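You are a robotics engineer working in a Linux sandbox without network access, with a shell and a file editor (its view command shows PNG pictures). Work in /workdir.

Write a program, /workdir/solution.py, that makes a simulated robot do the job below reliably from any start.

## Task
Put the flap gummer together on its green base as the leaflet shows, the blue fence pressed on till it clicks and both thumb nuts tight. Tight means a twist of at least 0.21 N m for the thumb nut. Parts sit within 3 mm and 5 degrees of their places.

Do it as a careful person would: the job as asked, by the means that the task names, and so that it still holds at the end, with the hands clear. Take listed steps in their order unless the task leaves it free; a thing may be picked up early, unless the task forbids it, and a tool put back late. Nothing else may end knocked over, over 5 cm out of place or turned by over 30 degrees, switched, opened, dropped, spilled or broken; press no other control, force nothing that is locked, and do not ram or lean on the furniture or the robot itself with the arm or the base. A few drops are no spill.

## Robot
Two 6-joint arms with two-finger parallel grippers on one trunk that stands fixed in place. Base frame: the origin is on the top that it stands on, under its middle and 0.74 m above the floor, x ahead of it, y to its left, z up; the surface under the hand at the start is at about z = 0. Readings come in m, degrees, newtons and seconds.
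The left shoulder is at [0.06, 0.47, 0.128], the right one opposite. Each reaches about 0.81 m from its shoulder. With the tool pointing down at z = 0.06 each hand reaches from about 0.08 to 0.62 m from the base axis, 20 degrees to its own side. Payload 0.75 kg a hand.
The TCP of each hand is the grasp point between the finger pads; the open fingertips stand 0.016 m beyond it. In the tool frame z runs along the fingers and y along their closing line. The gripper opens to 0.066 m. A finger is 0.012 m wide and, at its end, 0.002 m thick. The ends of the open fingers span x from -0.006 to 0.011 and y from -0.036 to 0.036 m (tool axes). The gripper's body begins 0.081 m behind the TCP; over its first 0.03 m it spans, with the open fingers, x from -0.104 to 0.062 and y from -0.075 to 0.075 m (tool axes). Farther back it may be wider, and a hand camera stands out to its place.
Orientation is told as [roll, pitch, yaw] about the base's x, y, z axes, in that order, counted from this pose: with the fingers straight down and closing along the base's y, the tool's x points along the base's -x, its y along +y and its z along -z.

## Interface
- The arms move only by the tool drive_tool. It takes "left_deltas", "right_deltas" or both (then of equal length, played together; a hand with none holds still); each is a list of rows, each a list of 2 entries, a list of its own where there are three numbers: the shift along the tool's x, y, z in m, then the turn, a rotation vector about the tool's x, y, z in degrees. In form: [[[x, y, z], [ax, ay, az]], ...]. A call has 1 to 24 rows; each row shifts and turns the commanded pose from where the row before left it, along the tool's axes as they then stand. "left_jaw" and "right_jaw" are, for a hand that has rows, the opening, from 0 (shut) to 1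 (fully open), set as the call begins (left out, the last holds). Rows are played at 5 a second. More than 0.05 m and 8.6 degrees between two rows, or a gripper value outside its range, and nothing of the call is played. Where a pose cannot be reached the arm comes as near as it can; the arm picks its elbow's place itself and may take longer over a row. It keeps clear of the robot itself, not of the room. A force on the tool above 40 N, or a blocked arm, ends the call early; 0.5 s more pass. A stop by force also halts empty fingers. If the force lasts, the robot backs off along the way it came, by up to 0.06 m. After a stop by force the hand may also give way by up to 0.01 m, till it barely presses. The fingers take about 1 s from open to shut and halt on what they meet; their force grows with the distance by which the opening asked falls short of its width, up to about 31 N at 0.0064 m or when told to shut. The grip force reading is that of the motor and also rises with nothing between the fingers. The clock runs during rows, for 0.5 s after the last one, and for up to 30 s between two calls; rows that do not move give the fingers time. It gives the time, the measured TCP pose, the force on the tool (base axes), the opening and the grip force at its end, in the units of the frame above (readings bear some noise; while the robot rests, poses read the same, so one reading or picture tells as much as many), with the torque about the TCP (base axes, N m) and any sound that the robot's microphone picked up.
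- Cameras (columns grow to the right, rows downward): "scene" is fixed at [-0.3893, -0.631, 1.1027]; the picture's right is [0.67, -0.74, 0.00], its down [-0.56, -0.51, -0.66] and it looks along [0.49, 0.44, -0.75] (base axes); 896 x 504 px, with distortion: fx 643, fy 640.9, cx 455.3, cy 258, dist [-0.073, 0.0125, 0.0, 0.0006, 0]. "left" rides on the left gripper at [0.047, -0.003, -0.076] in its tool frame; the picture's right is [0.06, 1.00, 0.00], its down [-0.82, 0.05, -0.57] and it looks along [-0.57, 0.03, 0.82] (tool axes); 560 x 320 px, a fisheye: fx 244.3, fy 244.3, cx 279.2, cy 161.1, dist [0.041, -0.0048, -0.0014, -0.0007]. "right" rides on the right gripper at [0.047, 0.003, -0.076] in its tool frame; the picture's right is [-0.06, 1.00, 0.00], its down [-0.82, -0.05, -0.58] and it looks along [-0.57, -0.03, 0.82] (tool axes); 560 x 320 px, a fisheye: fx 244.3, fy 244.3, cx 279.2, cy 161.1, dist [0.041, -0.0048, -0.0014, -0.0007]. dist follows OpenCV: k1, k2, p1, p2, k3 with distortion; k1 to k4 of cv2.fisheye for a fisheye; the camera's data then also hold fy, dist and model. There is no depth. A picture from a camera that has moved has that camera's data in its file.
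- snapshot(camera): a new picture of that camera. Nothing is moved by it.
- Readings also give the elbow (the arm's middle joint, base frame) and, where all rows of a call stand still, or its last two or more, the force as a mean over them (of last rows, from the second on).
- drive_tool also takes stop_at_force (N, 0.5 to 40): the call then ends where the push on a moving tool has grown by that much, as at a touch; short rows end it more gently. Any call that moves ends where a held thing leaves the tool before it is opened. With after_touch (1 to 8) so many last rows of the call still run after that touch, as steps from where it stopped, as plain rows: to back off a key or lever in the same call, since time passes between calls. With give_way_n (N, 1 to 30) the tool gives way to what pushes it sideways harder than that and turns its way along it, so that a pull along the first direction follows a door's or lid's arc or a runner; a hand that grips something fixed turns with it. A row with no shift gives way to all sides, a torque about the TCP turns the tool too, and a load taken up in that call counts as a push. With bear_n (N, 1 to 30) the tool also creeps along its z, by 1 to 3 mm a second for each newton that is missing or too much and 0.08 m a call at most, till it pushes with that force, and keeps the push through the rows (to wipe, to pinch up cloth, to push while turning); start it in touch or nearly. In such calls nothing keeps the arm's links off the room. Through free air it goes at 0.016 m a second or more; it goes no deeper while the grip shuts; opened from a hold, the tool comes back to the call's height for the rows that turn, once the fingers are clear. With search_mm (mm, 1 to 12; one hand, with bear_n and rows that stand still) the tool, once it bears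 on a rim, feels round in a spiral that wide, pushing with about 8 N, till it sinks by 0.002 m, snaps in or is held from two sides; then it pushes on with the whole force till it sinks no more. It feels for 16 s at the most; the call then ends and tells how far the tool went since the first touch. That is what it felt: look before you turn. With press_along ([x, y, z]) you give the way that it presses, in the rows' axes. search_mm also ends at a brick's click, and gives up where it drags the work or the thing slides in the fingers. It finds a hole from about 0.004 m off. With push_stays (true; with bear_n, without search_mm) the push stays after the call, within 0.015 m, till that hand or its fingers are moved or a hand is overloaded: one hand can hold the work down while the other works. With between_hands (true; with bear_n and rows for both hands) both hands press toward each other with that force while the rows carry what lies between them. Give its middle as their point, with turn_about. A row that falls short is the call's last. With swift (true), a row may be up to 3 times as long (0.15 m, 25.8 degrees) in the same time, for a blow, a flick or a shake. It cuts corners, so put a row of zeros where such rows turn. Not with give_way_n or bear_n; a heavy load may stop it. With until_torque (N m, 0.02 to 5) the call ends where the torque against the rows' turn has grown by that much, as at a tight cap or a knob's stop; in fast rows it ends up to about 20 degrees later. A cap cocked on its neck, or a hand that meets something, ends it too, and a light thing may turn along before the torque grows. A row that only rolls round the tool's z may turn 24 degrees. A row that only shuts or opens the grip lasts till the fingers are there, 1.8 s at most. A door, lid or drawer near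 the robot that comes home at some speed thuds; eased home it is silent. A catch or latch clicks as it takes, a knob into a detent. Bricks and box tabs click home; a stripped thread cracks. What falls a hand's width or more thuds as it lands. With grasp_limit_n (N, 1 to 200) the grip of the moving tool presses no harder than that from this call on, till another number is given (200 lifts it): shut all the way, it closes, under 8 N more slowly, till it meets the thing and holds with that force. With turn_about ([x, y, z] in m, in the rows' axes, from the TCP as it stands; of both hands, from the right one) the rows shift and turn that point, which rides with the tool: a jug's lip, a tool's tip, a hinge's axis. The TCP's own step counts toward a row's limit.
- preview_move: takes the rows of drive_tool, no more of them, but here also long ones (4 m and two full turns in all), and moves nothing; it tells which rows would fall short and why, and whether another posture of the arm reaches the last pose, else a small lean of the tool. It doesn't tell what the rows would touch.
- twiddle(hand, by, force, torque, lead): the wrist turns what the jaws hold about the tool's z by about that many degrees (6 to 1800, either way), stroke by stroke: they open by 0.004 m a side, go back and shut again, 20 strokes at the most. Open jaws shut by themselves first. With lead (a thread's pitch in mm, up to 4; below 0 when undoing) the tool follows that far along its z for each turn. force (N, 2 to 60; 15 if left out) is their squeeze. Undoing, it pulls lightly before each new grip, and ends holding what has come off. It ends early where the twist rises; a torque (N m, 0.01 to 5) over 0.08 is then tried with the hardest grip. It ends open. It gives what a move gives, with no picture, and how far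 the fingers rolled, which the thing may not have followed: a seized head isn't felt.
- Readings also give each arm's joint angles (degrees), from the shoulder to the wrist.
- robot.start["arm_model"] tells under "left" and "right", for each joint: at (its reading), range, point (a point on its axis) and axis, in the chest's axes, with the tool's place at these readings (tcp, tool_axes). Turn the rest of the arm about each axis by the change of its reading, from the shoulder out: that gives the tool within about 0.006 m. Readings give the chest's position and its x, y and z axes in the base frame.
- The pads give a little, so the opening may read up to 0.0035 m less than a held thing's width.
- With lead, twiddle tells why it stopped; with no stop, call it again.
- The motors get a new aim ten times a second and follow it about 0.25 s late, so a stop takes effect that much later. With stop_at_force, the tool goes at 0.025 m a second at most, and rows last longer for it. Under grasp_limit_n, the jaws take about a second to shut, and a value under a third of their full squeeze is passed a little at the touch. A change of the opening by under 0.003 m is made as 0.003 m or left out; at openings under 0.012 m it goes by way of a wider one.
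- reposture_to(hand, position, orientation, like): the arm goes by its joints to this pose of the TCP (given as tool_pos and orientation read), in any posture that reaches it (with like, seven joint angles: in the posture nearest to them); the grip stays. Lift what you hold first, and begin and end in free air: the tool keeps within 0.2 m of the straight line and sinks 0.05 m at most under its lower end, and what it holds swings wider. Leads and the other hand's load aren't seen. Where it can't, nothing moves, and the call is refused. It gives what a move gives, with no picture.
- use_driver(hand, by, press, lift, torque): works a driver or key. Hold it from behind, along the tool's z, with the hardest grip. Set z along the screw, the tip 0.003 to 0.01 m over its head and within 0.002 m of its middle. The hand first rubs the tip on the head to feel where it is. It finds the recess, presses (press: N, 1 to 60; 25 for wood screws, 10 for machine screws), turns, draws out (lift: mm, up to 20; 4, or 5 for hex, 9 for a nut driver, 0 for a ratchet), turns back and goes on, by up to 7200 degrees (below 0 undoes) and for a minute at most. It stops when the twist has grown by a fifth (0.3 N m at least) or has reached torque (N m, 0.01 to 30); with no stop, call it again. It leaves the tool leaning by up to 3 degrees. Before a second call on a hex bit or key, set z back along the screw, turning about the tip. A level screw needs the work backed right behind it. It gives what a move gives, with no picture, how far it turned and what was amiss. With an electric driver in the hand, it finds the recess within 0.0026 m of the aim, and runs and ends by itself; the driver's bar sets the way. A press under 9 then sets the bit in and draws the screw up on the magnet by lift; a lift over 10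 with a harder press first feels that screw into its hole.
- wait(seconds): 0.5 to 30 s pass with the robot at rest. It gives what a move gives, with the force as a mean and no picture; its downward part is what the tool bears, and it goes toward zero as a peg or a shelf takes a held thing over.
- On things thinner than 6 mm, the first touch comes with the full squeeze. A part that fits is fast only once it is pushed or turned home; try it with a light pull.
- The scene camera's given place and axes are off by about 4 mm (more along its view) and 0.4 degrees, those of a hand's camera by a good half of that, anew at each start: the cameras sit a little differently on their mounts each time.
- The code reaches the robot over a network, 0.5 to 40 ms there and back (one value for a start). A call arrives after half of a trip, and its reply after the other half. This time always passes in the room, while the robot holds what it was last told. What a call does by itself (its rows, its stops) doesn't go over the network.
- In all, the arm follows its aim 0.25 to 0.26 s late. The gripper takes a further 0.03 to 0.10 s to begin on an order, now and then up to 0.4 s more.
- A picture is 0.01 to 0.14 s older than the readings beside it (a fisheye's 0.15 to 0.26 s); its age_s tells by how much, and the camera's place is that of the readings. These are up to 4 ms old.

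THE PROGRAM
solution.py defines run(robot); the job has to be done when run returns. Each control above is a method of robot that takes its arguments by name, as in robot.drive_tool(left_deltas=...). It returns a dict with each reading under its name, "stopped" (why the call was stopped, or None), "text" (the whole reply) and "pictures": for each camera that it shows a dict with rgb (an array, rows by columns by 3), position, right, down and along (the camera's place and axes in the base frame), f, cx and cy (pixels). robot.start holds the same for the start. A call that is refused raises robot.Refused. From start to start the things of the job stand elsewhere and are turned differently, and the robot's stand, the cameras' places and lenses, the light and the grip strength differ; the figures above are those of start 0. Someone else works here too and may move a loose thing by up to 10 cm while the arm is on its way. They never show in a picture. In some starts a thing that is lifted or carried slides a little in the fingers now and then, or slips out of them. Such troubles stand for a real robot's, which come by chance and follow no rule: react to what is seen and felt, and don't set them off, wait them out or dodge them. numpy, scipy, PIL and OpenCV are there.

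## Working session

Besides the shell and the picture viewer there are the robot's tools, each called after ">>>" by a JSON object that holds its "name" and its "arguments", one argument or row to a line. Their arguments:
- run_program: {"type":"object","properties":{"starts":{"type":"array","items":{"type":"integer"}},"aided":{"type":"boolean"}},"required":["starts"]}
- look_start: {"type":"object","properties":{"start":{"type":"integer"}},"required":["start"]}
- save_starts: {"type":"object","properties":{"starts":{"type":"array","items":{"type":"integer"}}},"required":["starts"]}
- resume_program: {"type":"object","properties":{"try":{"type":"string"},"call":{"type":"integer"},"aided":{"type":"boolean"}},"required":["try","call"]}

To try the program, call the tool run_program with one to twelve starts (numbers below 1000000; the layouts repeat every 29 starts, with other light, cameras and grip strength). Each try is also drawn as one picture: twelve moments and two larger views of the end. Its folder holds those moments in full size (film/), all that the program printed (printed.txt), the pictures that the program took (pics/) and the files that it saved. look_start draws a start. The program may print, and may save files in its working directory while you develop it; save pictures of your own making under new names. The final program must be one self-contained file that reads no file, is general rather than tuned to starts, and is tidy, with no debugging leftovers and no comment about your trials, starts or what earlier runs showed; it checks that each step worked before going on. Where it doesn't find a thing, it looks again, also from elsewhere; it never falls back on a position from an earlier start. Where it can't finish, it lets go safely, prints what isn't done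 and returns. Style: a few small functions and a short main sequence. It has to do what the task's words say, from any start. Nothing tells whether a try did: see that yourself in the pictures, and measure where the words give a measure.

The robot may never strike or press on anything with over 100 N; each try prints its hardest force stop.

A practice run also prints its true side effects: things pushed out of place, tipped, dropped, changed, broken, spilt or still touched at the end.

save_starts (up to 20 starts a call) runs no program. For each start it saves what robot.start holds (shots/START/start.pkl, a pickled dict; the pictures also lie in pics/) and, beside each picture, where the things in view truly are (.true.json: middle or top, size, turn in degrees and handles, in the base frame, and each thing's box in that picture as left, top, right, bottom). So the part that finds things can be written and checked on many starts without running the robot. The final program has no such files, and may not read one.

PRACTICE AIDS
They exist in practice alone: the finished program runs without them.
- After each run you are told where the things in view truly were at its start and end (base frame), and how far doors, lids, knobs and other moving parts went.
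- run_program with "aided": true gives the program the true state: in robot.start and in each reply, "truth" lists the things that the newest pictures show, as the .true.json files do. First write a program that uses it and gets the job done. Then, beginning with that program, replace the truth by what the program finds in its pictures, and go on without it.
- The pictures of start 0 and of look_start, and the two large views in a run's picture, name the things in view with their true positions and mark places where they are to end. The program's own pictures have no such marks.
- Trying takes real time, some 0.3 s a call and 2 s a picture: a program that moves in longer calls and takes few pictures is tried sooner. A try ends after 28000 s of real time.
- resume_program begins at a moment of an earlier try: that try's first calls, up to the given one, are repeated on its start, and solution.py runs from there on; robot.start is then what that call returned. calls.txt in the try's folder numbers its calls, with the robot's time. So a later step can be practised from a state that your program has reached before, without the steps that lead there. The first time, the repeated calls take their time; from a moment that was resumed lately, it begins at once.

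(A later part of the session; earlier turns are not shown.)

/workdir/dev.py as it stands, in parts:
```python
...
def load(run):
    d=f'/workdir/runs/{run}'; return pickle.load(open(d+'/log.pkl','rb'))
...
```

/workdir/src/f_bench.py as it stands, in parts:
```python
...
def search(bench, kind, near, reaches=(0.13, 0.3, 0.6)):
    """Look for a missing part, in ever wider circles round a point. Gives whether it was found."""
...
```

View /workdir/v/b.png

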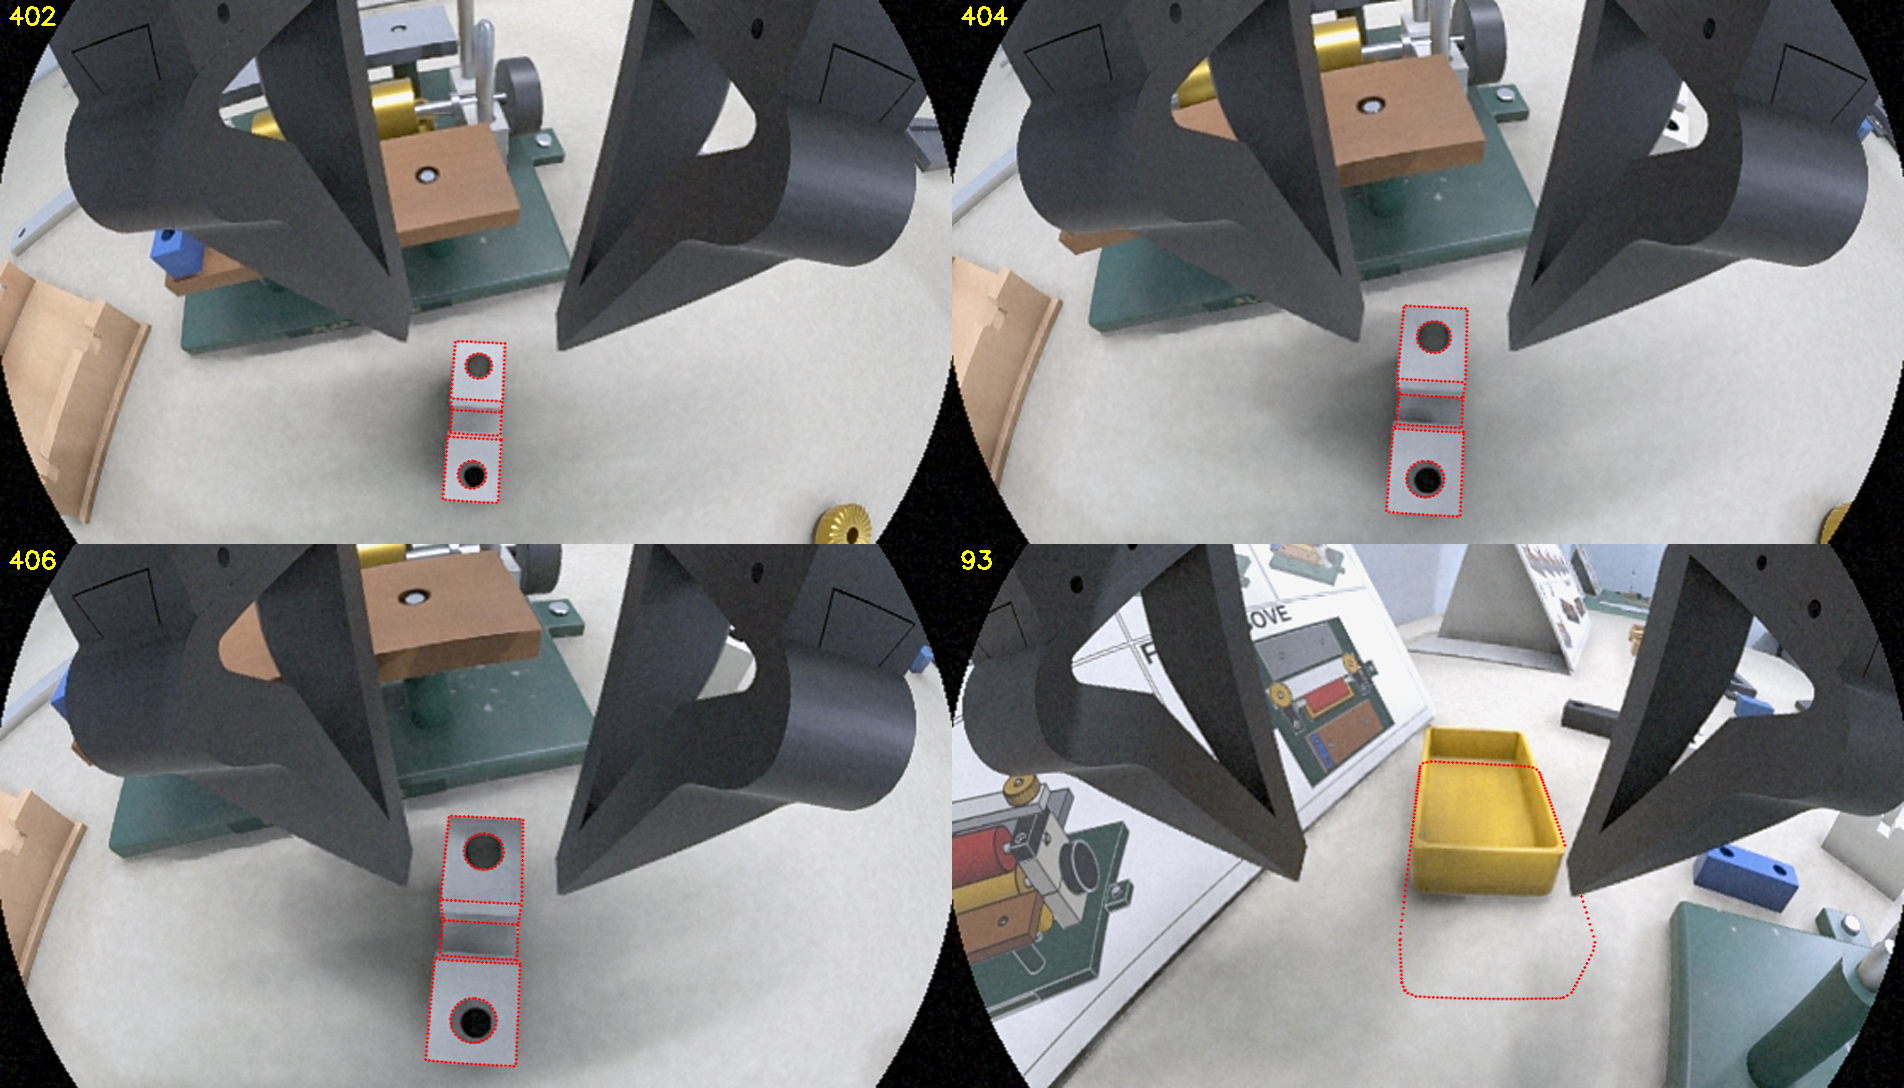

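View /workdir/v/c.png

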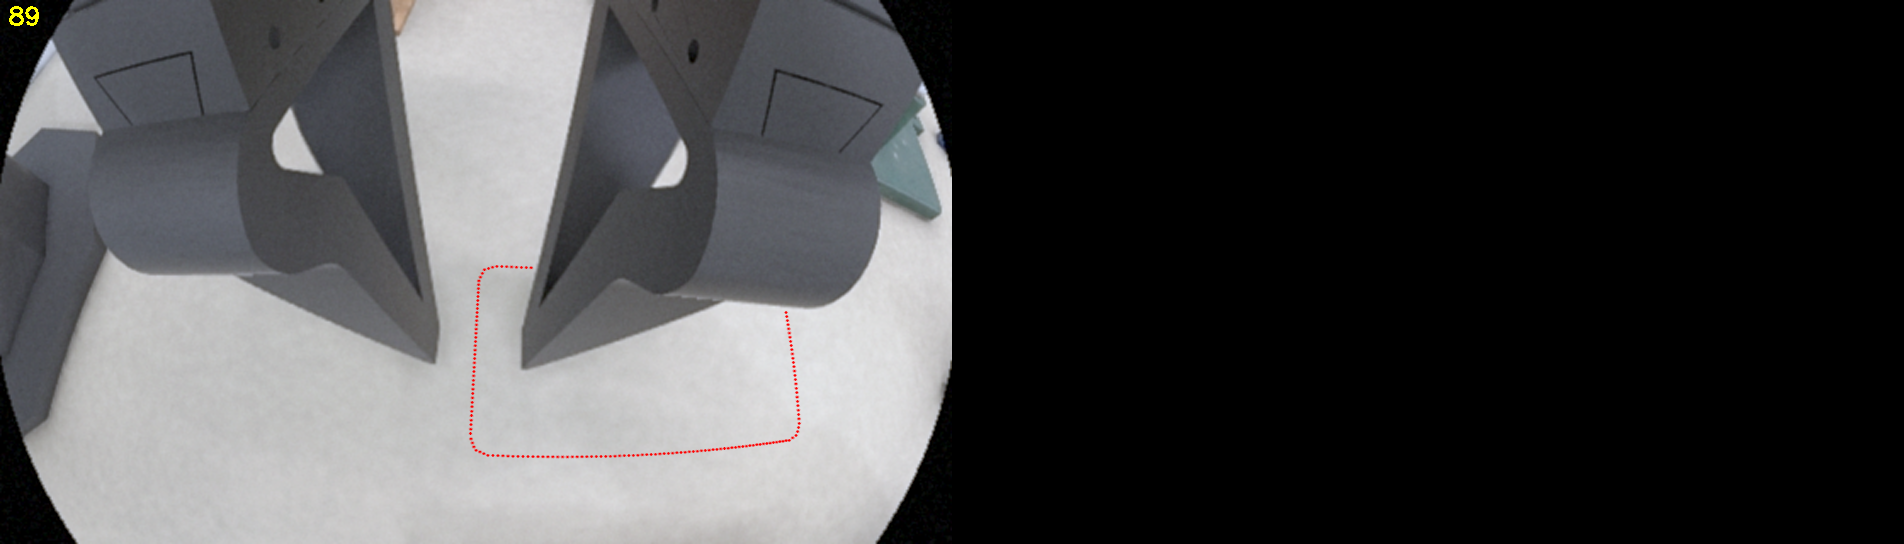

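```bash
cd /workdir && python - <<'E'
import re,glob,collections,numpy as np
D=collections.defaultdict(list)
for f in sorted(glob.glob('runs/02[4-9]*/printed.txt')+glob.glob('runs/03*/printed.txt')):
    name=None
    for l in open(f):
        m=re.search(r'MOVE (.*?) (left|right) score',l)
        if m: name=m.group(1)
        m=re.search(r'check base ([\d.]+) part ([\d.]+) ([\d.]+) (\d+) \[(.*?) \| (.*?)\]',l)
        if m: D[name].append([float(x) for x in m.groups()[:4]]+[float(x) for x in m.group(5).split()]+[float(x) for x in m.group(6).split()])
np.set_printoptions(precision=2,suppress=True,linewidth=200)
for k,v in D.items():
    v=np.array(v); print(k,len(v))
    print('   base',np.percentile(v[:,0],[0,5,50]),'share',np.percentile(v[:,1],[0,5,50]),'col',np.percentile(v[:,2],[0,5,50]),'prod',np.percentile(v[:,1]*v[:,2],[0,5,50]),'cnt',np.percentile(v[:,3],[0,5,50]))
    print('   xy',np.percentile(np.hypot(v[:,4],v[:,5]),[50,95,100]),'z',np.percentile(v[:,6],[0,5,50,95,100]),'ry',np.percentile(abs(v[:,8]),[50,95,100]))
E
```

```text
paste pan 18
   base [0.78 0.78 0.86] share [1. 1. 1.] col [0.74 0.81 0.88] prod [0.74 0.81 0.88] cnt [ 89.  107.7 113. ]
   xy [0.74 1.11 1.3 ] z [-0.4  -0.32  0.05  0.71  0.8 ] ry [0.5  1.01 1.1 ]
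bearing block 63
   base [0.65 0.73 0.82] share [0.58 0.66 0.81] col [0.33 0.5  0.73] prod [0.3  0.36 0.58] cnt [27.  31.7 92. ]
   xy [0.58 1.12 2.31] z [-1.   -0.4   0.4   1.69  4.  ] ry [0.3  1.48 1.8 ]
gumming roller 18
   base [0.81 0.82 0.83] share [0.72 0.75 0.82] col [0.79 0.84 0.92] prod [0.6  0.65 0.76] cnt [40.   42.55 50.  ]
   xy [0.77 1.36 1.52] z [-1.1  -1.01 -0.3   0.21  0.3 ] ry [0.2  0.43 0.6 ]
feed board 22
   base [0.73 0.76 0.83] share [0.65 0.66 0.76] col [0.44 0.45 0.75] prod [0.29 0.34 0.55] cnt [139.   147.15 170.  ]
   xy [0.81 1.3  1.39] z [-1.4 -0.6  0.7  4.   4.8] ry [1.3  4.39 4.6 ]
delivery board 17
   base [0.77 0.78 0.84] share [0.97 0.98 0.99] col [0.85 0.88 0.95] prod [0.82 0.87 0.94] cnt [206.  219.6 231. ]
   xy [0.7  1.45 1.7 ] z [-0.7 -0.3  0.4  0.6  0.6] ry [0.3  0.56 0.8 ]
paper fence 15
   base [0.6  0.66 0.77] share [0.92 0.92 1.  ] col [0.87 0.88 0.93] prod [0.81 0.84 0.92] cnt [119.  119.7 134. ]
   xy [0.32 0.71 0.72] z [-1.   -0.93 -0.3   0.55  0.9 ] ry [0.2  0.89 1.1 ]
rubber roller 14
   base [0.67 0.68 0.72] share [0.35 0.43 0.64] col [0.9  0.91 0.94] prod [0.32 0.4  0.6 ] cnt [ 87.    95.45 132.5 ]
   xy [0.81 1.69 1.75] z [-1.   -0.68  0.4   1.27  1.6 ] ry [0.45 1.17 1.5 ]
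bearing cap 29
   base [0.69 0.73 0.82] share [0.15 0.24 0.65] col [0.75 0.79 0.93] prod [0.13 0.23 0.55] cnt [14.  28.8 67. ]
   xy [0.57 1.05 3.8 ] z [-1.4 -1.3 -0.1  1.2  1.2] ry [0.2  0.76 0.8 ]
tie bar 13
   base [0.7  0.72 0.87] share [0.9  0.91 0.99] col [0.66 0.75 0.92] prod [0.64 0.7  0.91] cnt [166.  167.2 174. ]
   xy [0.71 1.71 1.92] z [-2.1  -2.04 -0.9   0.84  0.9 ] ry [0.2  0.68 0.8 ]
thumb nut 26
   base [0.69 0.7  0.79] share [0.75 0.77 0.83] col [0.68 0.77 0.85] prod [0.55 0.64 0.72] cnt [69.   71.25 80.5 ]
   xy [0.48 1.38 1.71] z [-0.3  0.   1.1  2.   2. ] ry [0.2 0.5 0.7]
```

```bash
cd /workdir && python ins.py 034_start44 | cut -c1-240
```

```text
== 034_start44
95 rubb l -3.9 relay WIDE v-1.6
117 pan l -2.0 seat ^ ^ ^ d(-0.8,0.1) v1.3 S c(-0.2,-0.8,-0.9) v-0.4 | base 0.86 part 1.00 0.83 114 [-0.6 -0.6 -0.3 | -0.1 -0.4 -0.1]
150 bloc l -1.7 seat ^ ^ d(-0.0,-1.0) v-0.6 | base 0.89 part 0.88 0.79 99 [-0.5 -0.5 -0.4 | 0.2 1.2 -0.1]
183 bloc r -5.4 seat ^ ^ d(-0.3,1.2) v0.2 | base 0.83 part 0.71 0.89 66 [0.5 0.5 1.6 | -0.2 0.1 0.0]
227 gumm l -0.0 seat ^ ^ ^ d(-2.5,-1.1) v-0.4 | base 0.87 part 0.82 0.92 45 [1.0 -0.5 -1.0 | -0.0 -0.1 0.8]
257 feed l -0.0 seat ^ ^ d(0.5,0.2) v-1.2 | base 0.88 part 0.80 0.67 180 [0.8 -0.3 2.1 | 0.1 -2.9 -0.6]
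283 deli l -1.0 seat ^ ^ d(0.8,-0.1) v-0.4 | base 0.82 part 0.98 0.92 206 [-0.7 -0.8 0.1 | 0.1 0.1 -0.1]
310 fenc r -6.2 relay v-1.9
334 fenc l -0.3 seat ^ ^ d(0.9,0.6) <snap> | base 0.86 part 0.99 0.93 120 [0.1 -0.3 -0.9 | 0.2 -0.6 -0.1]
365 bloc r -3.6 relay v-1.1
391 bloc l -0.2 seat ^ ^ d(0.2,0.4) v58.0 S c(0.3,-2.2,0.1) v-0.5 | base 0.83 part 0.90 0.33 95 [0.5 0.3 0.8 | -0.0 0.1 -0.1]
422 bloc l -7.0 relay v0.3
443 bloc l -0.3 seat ^ ^ d(-0.6,0.2) v1.9 S c(1.5,3.8,1.5) v1.3 | base 0.82 part 0.92 0.52 100 [0.4 0.0 1.6 | 0.6 0.3 0.0]
477 rubb l -0.0 seat ^ ^ d(1.0,-0.3) v2.1 S c(2.1,-0.7,2.0) v1.6 | base 0.67 part 0.62 0.92 139 [1.7 -0.4 1.6 | 0.5 1.0 0.3]
507 cap r -4.4 relay v-0.6
531 cap l -1.0 seat ^ ^ d(1.2,-0.1) v41.8 S c(-1.2,0.2,-0.9) v-0.9 | base 0.83 part 0.69 0.83 93 [-0.3 -0.3 -1.1 | -0.5 -0.4 -0.9]
561 cap r -5.6 seat ^ ^ d(-0.0,1.1) v22.8 S c(0.2,0.9,2.6) v2.4 S c(0.3,0.3,2.0) v2.0 c(0.5,0.7,2.1) v1.8 | base 0.80 part 0.34 0.85 41 [-0.4 0.6 1.0 | -0.2 0.0 -0.9]
601 bar l -0.0 seat ^ ^ d(-1.8,-0.8) v26.3 S c(0.2,-0.6,5.6) v5.2 S c(0.5,-0.3,0.0) v-0.3 | base 0.70 part 0.95 0.84 168 [1.1 0.3 -2.1 | 0.0 -0.1 0.4]
635 nut r -3.6 relay v-1.4
658 nut l -0.1 seat ^ ^ d(-0.6,-1.0) v10.2 S c(0.0,0.2,0.4) v0.1 | base 0.73 part 0.84 0.76 82 [-0.6 1.1 1.1 | -0.5 -0.2 0.4]
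690 nut r -4.1 relay v-1.7
715 nut l -0.3 seat ^ ^ d(1.1,0.5) v7.6 S c(1.7,-0.2,1.4) v1.3 | base 0.69 part 0.89 0.82 85 [-0.4 -0.0 1.0 | 0.7 -0.4 0.8]
751 tigh l 0 turn 8.5 8.7 8.0 [0. 0.01 0. 0.02 0.02] idle 0.06 w 0.03 23.8, 7.1, 6.1, 5.2, 4.3, 3.4, 2.2, 1.4!
816 tigh l 0 turn 1.3 1.4 0.9 [0.14 0.22 0.29 0.33 0.38] idle 0.05 w 0.0296 23.8
836 tigh l 0 turn 6.9 7.3 7.5 [0.02 0.07 0.06 0.08 0.04] idle 0.04 w 0.0302 23.7, 6.5, 5.4, 4.4, 3.5, 2.2, 1.6!
893 tigh l 0 turn 1.3 1.6 1.5 [0.14 0.15 0.05 0.24 0.29 0.34] idle 0.06 w 0.0296 slip 24.1
   *** cpu 140 calls 917
```

```bash
cd /workdir && awk '$1>=443 && $1<=480' runs/034_start44/printed.txt | cut -c1-250; ls runs/034_start44; cat runs/034_start44/calls.txt | sed -n 1,5p
```

```text
 443 MOVE bearing block left score -0.3 seat grip [12.0 0.0 41.1 | -9.4 -0.0 179.8] from [433.0 254.7 1.9 | 0.0 0.0 -66.0] to [311.3 31.4 48.5 | 0.0 0.0 1.0]
 446    follow 0.93 0.73 149 [0.2 -0.2 -0.4 | 0.1 0.0 -0.1]
 448    follow 0.90 0.66 176 [-0.7 -0.4 0.4 | -0.0 0.0 -0.1]
 450    follow 0.92 0.53 213 [-0.8 0.3 -0.4 | 0.0 0.3 0.2]
 450       trim [ 0.    0.    0.    0.3  -0.12 -0.41] [ 0.8  0.6 -0.   0.3]
 451    grasp miss [-0.5 -0.8 0.5 | 0.5 0.5 -0.2]
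 452    width 17.6 [-0.5 0.0 0.1 | 0.0 0.5 0.0]
 454    held 0.68 150 [0.2 0.2 -0.2 | 0.0 0.3 0.0]
 458    held 0.56 119 [0.1 0.2 -0.3 | 0.1 0.5 0.1]
 458    base 0.83 539 [0.1 -0.3 -1.0 | 0.2 -0.0 -0.2]
 458   over entry [-0.8 1.2 25.1 | -0.2 -0.2 0.2]
 460    held 0.58 125 [0.2 0.2 -0.4 | 0.1 0.6 0.1]
 460    base 0.82 532 [0.0 0.4 -0.1 | 0.1 0.1 0.0]
 460   over entry [0.2 0.1 5.8 | -0.1 -0.2 0.1]
 460       trim [ 0.    0.    0.   -0.05  0.02  0.07] [-0.2 -0.  -0.  -0.1]
 461   dipped [-0.6 0.2 -6.7 | 1.1 0.6 0.1] F [-3.2, 5.8, -1.5] 
 462    lowered 62 [0.2 2.1 62.3 | 0.1 -0.1 0.3] F [3.6, -4.7, 0.7] 
 463    lowered 50 [0.5 2.9 50.3 | 0.4 -0.1 -0.0] F [0.2, 1.6, 2.2] 
 464    lowered 38 [0.9 2.7 38.5 | 0.3 -0.2 0.4] F [0.9, 1.4, 2.7] 
 465    lowered 26 [0.8 3.1 26.9 | 0.5 0.0 0.3] F [0.2, 2.3, 2.9] 
 466    lowered 14 [0.7 3.4 14.8 | 0.7 0.2 0.2] F [0.7, 2.8, 2.7] 
 467    lowered 2 [1.1 3.6 2.0 | 0.6 0.1 0.3] F [0.9, 0.9, 5.3] 
 468    lowered -1 [1.2 3.5 1.9 | 0.5 0.1 0.3] F [-1.7, 4.2, 8.1] 
 470       bear 6 {'search_mm': 3} F [1.6, -0.5, 3.6]  
 470   caught 0 [1.5 3.8 1.5 | 0.4 -0.9 2.1] F [1.6, -0.5, 3.6] 
 471    lowered -1 [1.0 3.5 1.5 | 0.5 -0.0 0.4] F [-6.5, 11.7, 2.3] 
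 472    lowered -4 [1.1 3.5 1.3 | 0.4 0.1 0.4] F [-1.1, 4.4, 10.2] 
 474    opened [0.7 1.0 -0.0 | -0.3 0.2 -0.0] 0.1
 477    base 0.82 612 [0.7 0.7 -0.9 | 0.4 -0.1 -0.0]
 477   check base 0.82 part 0.92 0.52 100 [0.4 0.0 1.6 | 0.6 0.3 0.0]
 477 MOVE rubber roller left score -0.0 seat grip [-3.0 0.0 9.0 | 0.0 0.0 180.0] from [142.8 236.5 18.1 | 0.0 -0.0 80.6] to [310.5 102.7 80.0 | 0.0 0.0 91.0]
 480    follow 0.98 0.93 213 [0.5 4.8 -1.4 | -0.3 1.3 -0.0]
calls.txt
check.pkl
film
film.png
fits.pkl
log.pkl
pics
printed.txt
solution.py
1 1.2 s reposture_to
2 4.2 s drive_tool
3 4.9 s reposture_to
4 7.3 s drive_tool
5 7.3 s snapshot
```

```bash
cd /workdir && python show.py r 034_start44 472 473 474 475 476 477 2>&1 | tail -3; cat show.py
```

```text
    name,kw,r=s.log[n-1]; side=kw['camera']; f=s.at(n)[0]
                               ~~^^^^^^^^^^
KeyError: 'camera'
from dev import *
SH={k.name:k.shape for k in (*KINDS,BASE)}
class Run:
    def __init__(s,run):
        d=f'/workdir/runs/{run}'; s.start,s.log=pickle.load(open(d+'/log.pkl','rb')); s.fits=pickle.load(open(d+'/fits.pkl','rb'))
    def at(s,n): return [f for f in s.fits if f['n']==n]
    def view(s,n):
        name,kw,r=s.log[n-1]; side=kw['camera']; f=s.at(n)[0]
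        w=next(l[2][side+'_width'] for l in s.log[n-2::-1] if isinstance(l[2],dict) and side+'_width' in l[2])
        v=View(r['pictures'][side],f['camera'],[(finger_shape(w),f['tool'])]); v.tool=f['tool']; v.truth=r.get('truth'); v.width=w; return v
    def bodies(s,f,key='bodies',fitted=False):
        M=f['pose']@inv(f['bodies'][0][1]) if fitted else np.eye(4)
        return [(SH[n],M@T) for n,T in f[key]]
    def refit(s,f,v=None):
        return fit_pose(v or s.view(f['n']),s.bodies(f),f['doubt'],s.bodies(f,'around'),f['coarse'])
    def picture(s,n,k=2.5,refit=False):
        v=s.view(n); best={}
        for f in s.at(n):
            if refit:
                g=s.refit(f,v); print(n,f['who'],f['bodies'][0][0],'%.2f %d -> %.2f %d'%(f['share'],f['count'],g.share,g.count),(vector(inv(f['pose'])@g.pose)*[1e3,1e3,1e3,57.3,57.3,57.3]).round(1)); f=dict(f,pose=g.pose,share=g.share)
            key=f['bodies'][0][0]
            if key not in best or f['share']>best[key]['share']+.1: best[key]=f
        im=cv2.resize((200*v.image[...,::-1].clip(0,1.35)**.7).astype(np.uint8),None,fx=k,fy=k,interpolation=cv2.INTER_CUBIC)
        for f,c in zip(best.values(),[(0,0,255),(255,255,0),(255,0,255)]*9):
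            for p in (Edges(v,s.bodies(f,fitted=True),s.bodies(f,'around'),gap=2.5,most=3000).pixels+.5)*k-.5: cv2.circle(im,tuple((p*16).round().astype(int)),12,c,-1,cv2.LINE_AA,4)
        im=cv2.rotate(im,cv2.ROTATE_180); cv2.putText(im,str(n),(8,24),0,.8,(0,255,255),2); return im
if __name__=='__main__':
    a=sys.argv[1:]; refit='r' in a; crop='c' in a; a=[x for x in a if x not in 'rc']
    ims=[]
    for x in a:
        if '_' in x: R=Run(x); ck=pickle.load(open(f'/workdir/runs/{x}/check.pkl','rb')); first=0 if 0 in ck or not ck else min(c['call'] for c in ck.values()); continue
        im=R.picture(int(x)-first,3 if crop else 1.7,refit); ims.append(cv2.resize(im[250:850,480:1200],None,fx=.8,fy=.8) if crop else im)
    mont(ims,'/workdir/v/a.png',3 if crop else 2)
```

```bash
cd /workdir && python - <<'E'
import pickle
s,log=pickle.load(open('runs/034_start44/log.pkl','rb'))
last={}
for i,(n,kw,r) in enumerate(log):
    if isinstance(r,dict) and r.get('truth'):
        for t in r['truth']:
            if i==4: print(t)
            nm=t['name']; p=tuple(t.get('middle') or t.get('top') or ())
            if ('block' in nm or 'gumm' in nm or 'cap' in nm) and i>180 and p and p[2]<0.11 and abs(p[0]-.31)<.03 and last.get(nm)!=p:
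                print(i+1,nm,p,t.get('turn') or t.get('turned'),t.get('size')); last[nm]=p
E
```

```text
{'name': 'paste pan', 'centre': [0.432, 0.346, 0.011], 'size': [0.1, 0.052, 0.022], 'yaw': 6.0, 'tilt': 0, 'foot_top_z': [0.0, 0.022]}
{'name': 'bearing block', 'centre': [0.129, 0.091, 0.018], 'size': [0.018, 0.056, 0.036], 'yaw': 14.0, 'tilt': 0, 'foot_top_z': [0.0, 0.037]}
{'name': 'bearing block', 'centre': [0.422, -0.149, 0.018], 'size': [0.018, 0.056, 0.036], 'yaw': -54.0, 'tilt': 0, 'foot_top_z': [0.0, 0.037]}
{'name': 'bearing block', 'centre': [0.423, -0.025, 0.018], 'size': [0.018, 0.056, 0.036], 'yaw': -58.0, 'tilt': 0, 'foot_top_z': [0.0, 0.037]}
{'name': 'bearing block', 'centre': [0.188, 0.128, 0.018], 'size': [0.018, 0.056, 0.036], 'yaw': 177.0, 'tilt': 0, 'foot_top_z': [0.0, 0.037]}
{'name': 'gumming roller', 'centre': [0.588, 0.404, 0.019], 'size': [0.183, 0.042, 0.042], 'yaw': -74.0, 'tilt': 1, 'foot_top_z': [-0.004, 0.042]}
{'name': 'rubber roller', 'centre': [0.443, 0.193, 0.018], 'size': [0.166, 0.036, 0.036], 'yaw': -150.0, 'tilt': 55, 'foot_top_z': [-0.008, 0.044]}
{'name': 'feed board', 'centre': [0.466, 0.476, 0.01], 'size': [0.14, 0.048, 0.02], 'yaw': -114.0, 'tilt': 0, 'foot_top_z': [0.0, 0.02]}
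{'name': 'delivery board', 'centre': [0.45, 0.617, 0.005], 'size': [0.14, 0.048, 0.01], 'yaw': 14.0, 'tilt': 0, 'foot_top_z': [0.0, 0.01]}
{'name': 'bearing cap', 'centre': [0.346, -0.092, 0.008], 'size': [0.018, 0.056, 0.016], 'yaw': 117.0, 'tilt': 0, 'foot_top_z': [0.0, 0.016]}
{'name': 'bearing cap', 'centre': [0.108, -0.132, 0.008], 'size': [0.018, 0.056, 0.016], 'yaw': -155.0, 'tilt': 0, 'foot_top_z': [0.0, 0.016]}
{'name': 'tie bar', 'centre': [0.467, 0.154, 0.005], 'size': [0.176, 0.024, 0.01], 'yaw': 54.0, 'tilt': 0, 'foot_top_z': [0.0, 0.01]}
{'name': 'paper fence', 'centre': [0.494, -0.037, 0.008], 'size': [0.014, 0.044, 0.016], 'yaw': 120.0, 'tilt': 0, 'foot_top_z': [0.0, 0.016]}
{'name': 'thumb nut', 'centre': [0.499, -0.136, 0.008], 'size': [0.031, 0.031, 0.015], 'yaw': -118.0, 'tilt': 0, 'foot_top_z': [0.0, 0.015]}
{'name': 'thumb nut', 'centre': [0.369, -0.216, 0.008], 'size': [0.031, 0.031, 0.015], 'yaw': 120.0, 'tilt': 0, 'foot_top_z': [0.0, 0.015]}
{'name': 'letter f block', 'centre': [0.383, -0.39, 0.012], 'size': [0.018, 0.036, 0.023], 'yaw': -92.0, 'tilt': 0, 'foot_top_z': [0.0, 0.023]}
```

```bash
cd /workdir && python - <<'E'
import pickle
s,log=pickle.load(open('runs/034_start44/log.pkl','rb'))
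last=set()
for i,(n,kw,r) in enumerate(log):
    if isinstance(r,dict) and r.get('truth'):
        for t in r['truth']:
            nm=t['name']; p=tuple(t['centre'])
            k=(nm,p,t['tilt'])
            if ('block' in nm or 'roller' in nm or 'cap' in nm) and i>180 and p[2]<0.11 and abs(p[0]-.31)<.01 and p[1]<.12 and k not in last:
                print(i+1,nm,p,t['yaw'],t['tilt'],t['foot_top_z']); last.add(k)
E
python show.py c 034_start44 477 460
```

```text
213 bearing block (0.312, 0.028, 0.106) -90.0 1 [0.088, 0.125]
214 bearing block (0.312, 0.028, 0.094) -90.0 1 [0.075, 0.113]
215 bearing block (0.312, 0.028, 0.08) -90.0 1 [0.061, 0.099]
216 bearing block (0.312, 0.028, 0.07) -90.0 1 [0.051, 0.089]
217 bearing block (0.312, 0.028, 0.06) -90.0 1 [0.041, 0.078]
218 bearing block (0.312, 0.028, 0.046) -90.0 1 [0.027, 0.064]
219 bearing block (0.312, 0.028, 0.034) -90.0 1 [0.016, 0.053]
220 bearing block (0.312, 0.028, 0.031) -90.0 1 [0.012, 0.049]
222 bearing block (0.313, 0.028, 0.03) -90.0 0 [0.012, 0.049]
223 bearing block (0.313, 0.029, 0.03) -90.0 0 [0.012, 0.049]
245 gumming roller (0.31, 0.09, 0.066) -90.0 2 [0.042, 0.09]
247 gumming roller (0.311, 0.09, 0.06) -90.0 2 [0.036, 0.083]
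249 gumming roller (0.313, 0.09, 0.06) -90.0 2 [0.036, 0.083]
250 bearing block (0.311, 0.028, 0.03) -90.0 0 [0.012, 0.049]
250 gumming roller (0.311, 0.092, 0.047) -90.0 3 [0.021, 0.073]
251 bearing block (0.312, 0.028, 0.03) -90.0 0 [0.012, 0.049]
251 gumming roller (0.312, 0.09, 0.044) -90.0 1 [0.022, 0.065]
252 bearing block (0.312, 0.027, 0.03) -90.0 0 [0.012, 0.049]
252 gumming roller (0.312, 0.09, 0.044) -90.0 2 [0.022, 0.065]
254 gumming roller (0.312, 0.09, 0.044) -90.0 8 [0.02, 0.067]
464 bearing block (0.313, 0.027, 0.105) 90.0 1 [0.087, 0.124]
466 bearing block (0.312, 0.028, 0.081) 90.0 1 [0.063, 0.1]
467 bearing block (0.313, 0.028, 0.069) 90.0 1 [0.05, 0.087]
469 bearing block (0.312, 0.028, 0.069) 91.0 1 [0.05, 0.087]
469 gumming roller (0.312, 0.09, 0.044) -90.0 9 [0.02, 0.068]
471 bearing block (0.312, 0.028, 0.069) 90.0 2 [0.05, 0.088]
474 gumming roller (0.312, 0.09, 0.044) -90.0 7 [0.02, 0.067]
493 rubber roller (0.311, 0.099, 0.098) 90.0 68 [0.074, 0.121]
495 rubber roller (0.312, 0.101, 0.086) 90.0 68 [0.06, 0.111]
496 gumming roller (0.312, 0.09, 0.044) -90.0 6 [0.021, 0.067]
496 rubber roller (0.312, 0.099, 0.082) 90.0 68 [0.058, 0.106]
497 rubber roller (0.313, 0.099, 0.081) 90.0 68 [0.057, 0.106]
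498 bearing block (0.312, 0.028, 0.069) 89.0 0 [0.05, 0.087]
498 rubber roller (0.312, 0.102, 0.081) 89.0 68 [0.057, 0.106]
500 rubber roller (0.312, 0.1, 0.082) 90.0 68 [0.058, 0.106]
501 rubber roller (0.313, 0.1, 0.081) 90.0 68 [0.057, 0.106]
504 rubber roller (0.313, 0.1, 0.081) 90.0 67 [0.057, 0.106]
585 bearing cap (0.312, 0.028, 0.095) 90.0 0 [0.087, 0.103]
586 bearing cap (0.312, 0.029, 0.095) 90.0 0 [0.087, 0.103]
587 bearing cap (0.312, 0.029, 0.095) 90.0 1 [0.087, 0.103]
588 bearing block (0.313, 0.028, 0.068) 90.0 1 [0.05, 0.087]
589 bearing block (0.312, 0.028, 0.068) 90.0 2 [0.049, 0.087]
589 rubber roller (0.312, 0.1, 0.081) 90.0 67 [0.056, 0.106]
589 bearing cap (0.312, 0.028, 0.095) 89.0 2 [0.086, 0.103]
591 rubber roller (0.313, 0.1, 0.081) 90.0 66 [0.056, 0.106]
592 bearing cap (0.312, 0.028, 0.095) 89.0 1 [0.086, 0.104]
594 bearing cap (0.312, 0.029, 0.095) 90.0 2 [0.086, 0.104]
627 bearing block (0.312, 0.028, 0.068) 90.0 3 [0.049, 0.088]
632 bearing block (0.312, 0.028, 0.069) 90.0 3 [0.049, 0.088]
887 bearing cap (0.313, 0.028, 0.095) 90.0 3 [0.085, 0.104]
889 bearing cap (0.313, 0.028, 0.095) 90.0 2 [0.085, 0.104]
```

View /workdir/v/a.png

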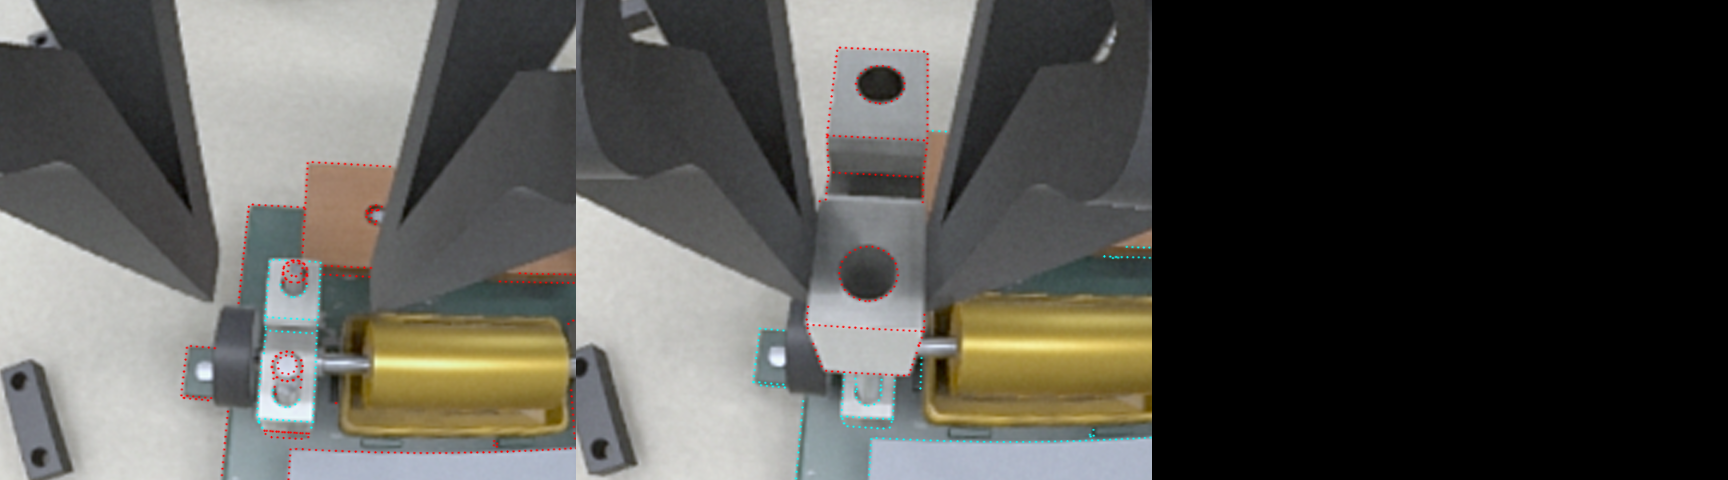

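```bash
cd /workdir && cat > tfinal.py <<'E'
import pickle,glob,sys,numpy as np
for d in sorted(sum([glob.glob(f'runs/{p}*') for p in sys.argv[1:]],[])):
    try: s,log=pickle.load(open(d+'/log.pkl','rb'))
    except Exception as e: continue
    T=[r['truth'] for n,kw,r in log if isinstance(r,dict) and r.get('truth')]
    if not T: continue
    base=next((t for tr in T for t in tr if 'base' in t['name']),None)
    if not base: print(d,'nobase',{t['name'] for t in T[0]}); continue
    a=np.radians(base['yaw']); c=np.array(base['centre'])
    last={}
    for tr in T:
        for t in tr:
            p=(np.array(t['centre'])-c)*1000; p[2]=t['centre'][2]*1000
            if np.hypot(*p[:2])<95:
                last[(t['name'],round(p[1]/72),round(p[2]/35) if 'block' in t['name'] else 0)]=p
    g=[v for k,v in last.items() if k[0]=='gumming roller']; r=[v for k,v in last.items() if k[0]=='rubber roller']
    b=sorted([(k[1],v[2]) for k,v in last.items() if k[0]=='bearing block' and k[2]==2])
    print(d[5:],base['yaw'],'gum',g and g[-1].round(),'rub',r and r[-1].round(),'upper',[x[1] for x in b], 'nuts',[v[2] for k,v in last.items() if k[0]=='thumb nut' and k[1]])
E
python tfinal.py 02 03 2>&1 | sed 's/np.float64//g' | cut -c1-200
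```

```text
runs/020_start11 nobase {'rubber roller', 'roller rest', 'thumb nut', 'paste pan', 'tie bar', 'bearing block', 'paper fence', 'gumming roller', 'bearing cap', 'delivery board', 'feed board'}
runs/020_start13 nobase {'rubber roller', 'roller rest', 'thumb nut', 'paste pan', 'tie bar', 'bearing block', 'paper fence', 'gumming roller', 'bearing cap', 'delivery board', 'feed board'}
runs/020_start14 nobase {'rubber roller', 'roller rest', 'thumb nut', 'paste pan', 'tie bar', 'bearing block', 'paper fence', 'gumming roller', 'bearing cap', 'delivery board', 'feed board'}
runs/020_start2 nobase {'rubber roller', 'roller rest', 'thumb nut', 'paste pan', 'tie bar', 'bearing block', 'paper fence', 'gumming roller', 'bearing cap', 'delivery board', 'feed board'}
runs/020_start5 nobase {'rubber roller', 'roller rest', 'thumb nut', 'paste pan', 'tie bar', 'bearing block', 'paper fence', 'gumming roller', 'bearing cap', 'delivery board', 'feed board'}
runs/020_start7 nobase {'rubber roller', 'blue spacer', 'thumb nut', 'paste pan', 'tie bar', 'bearing block', 'paper fence', 'gumming roller', 'bearing cap', 'delivery board', 'feed board'}
runs/020_start8 nobase {'rubber roller', 'roller rest', 'thumb nut', 'paste pan', 'tie bar', 'bearing block', 'paper fence', 'gumming roller', 'bearing cap', 'delivery board', 'feed board'}
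runs/020_start9 nobase {'rubber roller', 'roller rest', 'thumb nut', 'paste pan', 'tie bar', 'bearing block', 'paper fence', 'gumming roller', 'bearing cap', 'delivery board', 'feed board'}
runs/023_start10 nobase {'rubber roller', 'thumb nut', 'paste pan', 'tie bar', 'bearing block', 'paper fence', 'gumming roller', 'bearing cap', 'letter a block', 'delivery board', 'feed board'}
runs/023_start15 nobase {'rubber roller', 'roller rest', 'thumb nut', 'paste pan', 'tie bar', 'bearing block', 'paper fence', 'gumming roller', 'bearing cap', 'delivery board', 'feed board'}
runs/023_start16 nobase {'rubber roller', 'roller rest', 'thumb nut', 'paste pan', 'tie bar', 'bearing block', 'paper fence', 'gumming roller', 'bearing cap', 'delivery board', 'feed board'}
runs/023_start17 nobase {'rubber roller', 'roller rest', 'thumb nut', 'paste pan', 'tie bar', 'bearing block', 'paper fence', 'gumming roller', 'bearing cap', 'delivery board', 'feed board'}
runs/023_start18 nobase {'rubber roller', 'roller rest', 'thumb nut', 'paste pan', 'tie bar', 'bearing block', 'paper fence', 'gumming roller', 'bearing cap', 'delivery board', 'feed board'}
runs/023_start3 nobase {'rubber roller', 'thumb nut', 'paste pan', 'tie bar', 'bearing block', 'paper fence', 'gumming roller', 'letter e block', 'bearing cap', 'delivery board', 'feed board'}
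runs/024_start15 nobase {'rubber roller', 'thumb nut', 'paste pan', 'tie bar', 'bearing block', 'paper fence', 'gumming roller', 'letter f block', 'bearing cap', 'delivery board', 'feed board'}
runs/025_start20 nobase {'rubber roller', 'blue spacer', 'thumb nut', 'paste pan', 'tie bar', 'bearing block', 'paper fence', 'gumming roller', 'bearing cap', 'delivery board', 'feed board'}
runs/025_start21 nobase {'rubber roller', 'roller rest', 'thumb nut', 'paste pan', 'tie bar', 'bearing block', 'paper fence', 'gumming roller', 'bearing cap', 'delivery board', 'feed board'}
runs/025_start23 nobase {'rubber roller', 'roller rest', 'thumb nut', 'paste pan', 'tie bar', 'bearing block', 'paper fence', 'gumming roller', 'bearing cap', 'delivery board', 'feed board'}
runs/025_start24 nobase {'rubber roller', 'blue spacer', 'thumb nut', 'paste pan', 'tie bar', 'bearing block', 'paper fence', 'gumming roller', 'bearing cap', 'delivery board', 'feed board'}
runs/025_start25 nobase {'rubber roller', 'roller rest', 'thumb nut', 'paste pan', 'tie bar', 'bearing block', 'paper fence', 'gumming roller', 'bearing cap', 'delivery board', 'feed board'}
runs/025_start26 nobase {'rubber roller', 'roller rest', 'thumb nut', 'paste pan', 'tie bar', 'bearing block', 'paper fence', 'gumming roller', 'bearing cap', 'delivery board', 'feed board'}
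runs/030_start3 nobase {'rubber roller', 'thumb nut', 'paste pan', 'tie bar', 'bearing block', 'paper fence', 'letter g block', 'gumming roller', 'bearing cap', 'delivery board', 'feed board'}
runs/031_start10 nobase {'rubber roller', 'thumb nut', 'paste pan', 'tie bar', 'bearing block', 'paper fence', 'gumming roller', 'letter e block', 'bearing cap', 'delivery board', 'feed board'}
runs/032_start31 nobase {'rubber roller', 'thumb nut', 'paste pan', 'tie bar', 'bearing block', 'paper fence', 'gumming roller', 'bearing cap', 'letter a block', 'delivery board', 'feed board'}
runs/032_start32 nobase {'rubber roller', 'roller rest', 'thumb nut', 'paste pan', 'tie bar', 'bearing block', 'paper fence', 'gumming roller', 'bearing cap', 'delivery board', 'feed board'}
runs/032_start34 nobase {'rubber roller', 'roller rest', 'thumb nut', 'paste pan', 'tie bar', 'bearing block', 'paper fence', 'gumming roller', 'bearing cap', 'delivery board', 'feed board'}
runs/032_start37 nobase {'rubber roller', 'roller rest', 'thumb nut', 'paste pan', 'tie bar', 'bearing block', 'paper fence', 'gumming roller', 'bearing cap', 'delivery board', 'feed board'}
runs/032_start39 nobase {'rubber roller', 'thumb nut', 'paste pan', 'tie bar', 'bearing block', 'paper fence', 'gumming roller', 'bearing cap', 'leaflet', 'delivery board', 'feed board'}
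runs/032_start49 nobase {'rubber roller', 'roller rest', 'thumb nut', 'paste pan', 'tie bar', 'bearing block', 'paper fence', 'gumming roller', 'bearing cap', 'delivery board', 'feed board'}
runs/033_start31 nobase {'rubber roller', 'thumb nut', 'paste pan', 'tie bar', 'bearing block', 'paper fence', 'gumming roller', 'bearing cap', 'letter a block', 'delivery board', 'feed board'}
runs/034_start40 nobase {'rubber roller', 'roller rest', 'thumb nut', 'paste pan', 'tie bar', 'bearing block', 'paper fence', 'gumming roller', 'bearing cap', 'delivery board', 'feed board'}
runs/034_start44 nobase {'rubber roller', 'roller rest', 'thumb nut', 'paste pan', 'tie bar', 'bearing block', 'paper fence', 'gumming roller', 'bearing cap', 'delivery board', 'feed board'}
runs/034_start45 nobase {'rubber roller', 'roller rest', 'thumb nut', 'paste pan', 'tie bar', 'bearing block', 'paper fence', 'gumming roller', 'bearing cap', 'delivery board', 'feed board'}
runs/034_start46 nobase {'rubber roller', 'roller rest', 'thumb nut', 'paste pan', 'tie bar', 'bearing block', 'paper fence', 'gumming roller', 'bearing cap', 'delivery board', 'feed board'}
runs/034_start47 nobase {'rubber roller', 'roller rest', 'thumb nut', 'paste pan', 'tie bar', 'bearing block', 'paper fence', 'gumming roller', 'bearing cap', 'delivery board', 'feed board'}
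runs/034_start52 nobase {'rubber roller', 'roller rest', 'thumb nut', 'paste pan', 'tie bar', 'bearing block', 'paper fence', 'gumming roller', 'bearing cap', 'delivery board', 'feed board'}
```

```bash
cd /workdir && cat > tfinal.py <<'E'
import pickle,glob,sys,numpy as np
for d in sorted(sum([glob.glob(f'runs/{p}*') for p in sys.argv[1:]],[])):
    try: s,log=pickle.load(open(d+'/log.pkl','rb'))
    except Exception as e: continue
    T=[r['truth'] for n,kw,r in log if isinstance(r,dict) and r.get('truth')]
    if not T: continue
    P=lambda t: np.array(t['centre'])*1000
    bars=[t for tr in T for t in tr if t['name']=='tie bar']
    if not bars or abs(P(bars[-1])[2]-106)>4: continue
    a=np.radians((bars[-1]['yaw']+45)%90-45); R=flatR=np.array([[np.cos(a),np.sin(a),0],[-np.sin(a),np.cos(a),0],[0,0,1]])
    c=P(bars[-1])*[1,1,0]-R[0]*19
    last={}
    for tr in T:
        for t in tr:
            p=R@(P(t)-c)
            if np.hypot(*p[:2])<95:
                last[(t['name'],round(p[1]/72),round(p[2]/35) if 'block' in t['name'] else 0)]=p
    g=[v for k,v in last.items() if k[0]=='gumming roller']; r=[v for k,v in last.items() if k[0]=='rubber roller']
    b=sorted([(k[1],v[2]) for k,v in last.items() if k[0]=='bearing block' and k[2]==2])
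    print(d[5:],'gum',g[-1].round(1),'rub',r[-1].round(1),'upper',[int(x[1]) for x in b], 'nuts',[int(v[2]) for k,v in sorted(last.items()) if k[0]=='thumb nut' and k[1]])
E
python tfinal.py 01 02 03 2>&1 | cut -c1-200
```

```text
017_start1 gum [ 0. 10. 44.] rub [ 0.  0. 80.] upper [67, 67] nuts [125, 120]
017_start22 gum [ 0. -8. 44.] rub [ 0.  1. 81.] upper [67, 69] nuts [121, 121]
017_start6 gum [ 0. -9. 44.] rub [ 0. -2. 80.] upper [67, 67] nuts [120]
018_start22 gum [-1. -8. 44.] rub [-1.  1. 81.] upper [67, 68] nuts [121, 120]
019_start22 gum [-1. -8. 43.] rub [-1.  1. 81.] upper [67, 68] nuts [118, 120]
020_start13 gum [-1. -9. 44.] rub [ 0.  0. 80.] upper [67, 67] nuts [118, 118]
020_start14 gum [ 0. -9. 44.] rub [ 1.  0. 80.] upper [67, 67] nuts [118, 118]
020_start7 gum [  0. -11.  44.] rub [-1. -1. 80.] upper [67, 67] nuts [118, 118]
020_start9 gum [ 1. -8. 44.] rub [ 1.  0. 80.] upper [67, 67] nuts [118, 118]
023_start15 gum [ 0. -9. 44.] rub [ 0.  0. 80.] upper [67, 67] nuts [126, 126]
023_start17 gum [ 1. -8. 44.] rub [ 0. -1. 80.] upper [67, 67] nuts [126, 126]
023_start18 gum [ -1. -10.  44.] rub [-1. -2. 80.] upper [67, 67] nuts [126]
024_start15 gum [ 0. -9. 44.] rub [ 0.  0. 80.] upper [67, 67] nuts [118, 118]
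025_start21 gum [ 0. -8. 44.] rub [ 1.  1. 80.] upper [67, 67] nuts [118, 118]
025_start25 gum [-1. -7. 44.] rub [ 0.  1. 80.] upper [67, 67] nuts [118, 118]
025_start26 gum [ 0. -9. 44.] rub [ 0. -1. 80.] upper [67, 80, 67] nuts [118, 118]
032_start32 gum [ 0. -9. 44.] rub [ 0. -1. 80.] upper [67, 67] nuts [118, 118]
032_start34 gum [ 0. -9. 44.] rub [-1. -1. 80.] upper [67, 67] nuts [118, 118]
032_start37 gum [ 1. -9. 44.] rub [ 0.  0. 80.] upper [67, 67] nuts [118, 118]
032_start39 gum [ 0. -9. 44.] rub [ 0. -1. 80.] upper [67, 67] nuts [118, 118]
032_start49 gum [ 0. -9. 44.] rub [-1.  0. 80.] upper [67, 67] nuts [118, 118]
034_start44 gum [  0. -10.  44.] rub [ 1.  0. 81.] upper [68, 67] nuts [120, 118]
034_start45 gum [ 0. -9. 44.] rub [ 0.  1. 80.] upper [67, 67] nuts [118, 118]
034_start46 gum [ 1. -7. 44.] rub [ 0.  0. 80.] upper [67, 67] nuts [118, 118]
034_start47 gum [ 1. -9. 44.] rub [ 0.  0. 80.] upper [67, 67] nuts [118, 118]
034_start52 gum [  1. -10.  44.] rub [ 0. -2. 80.] upper [67, 67] nuts [118, 118]
```

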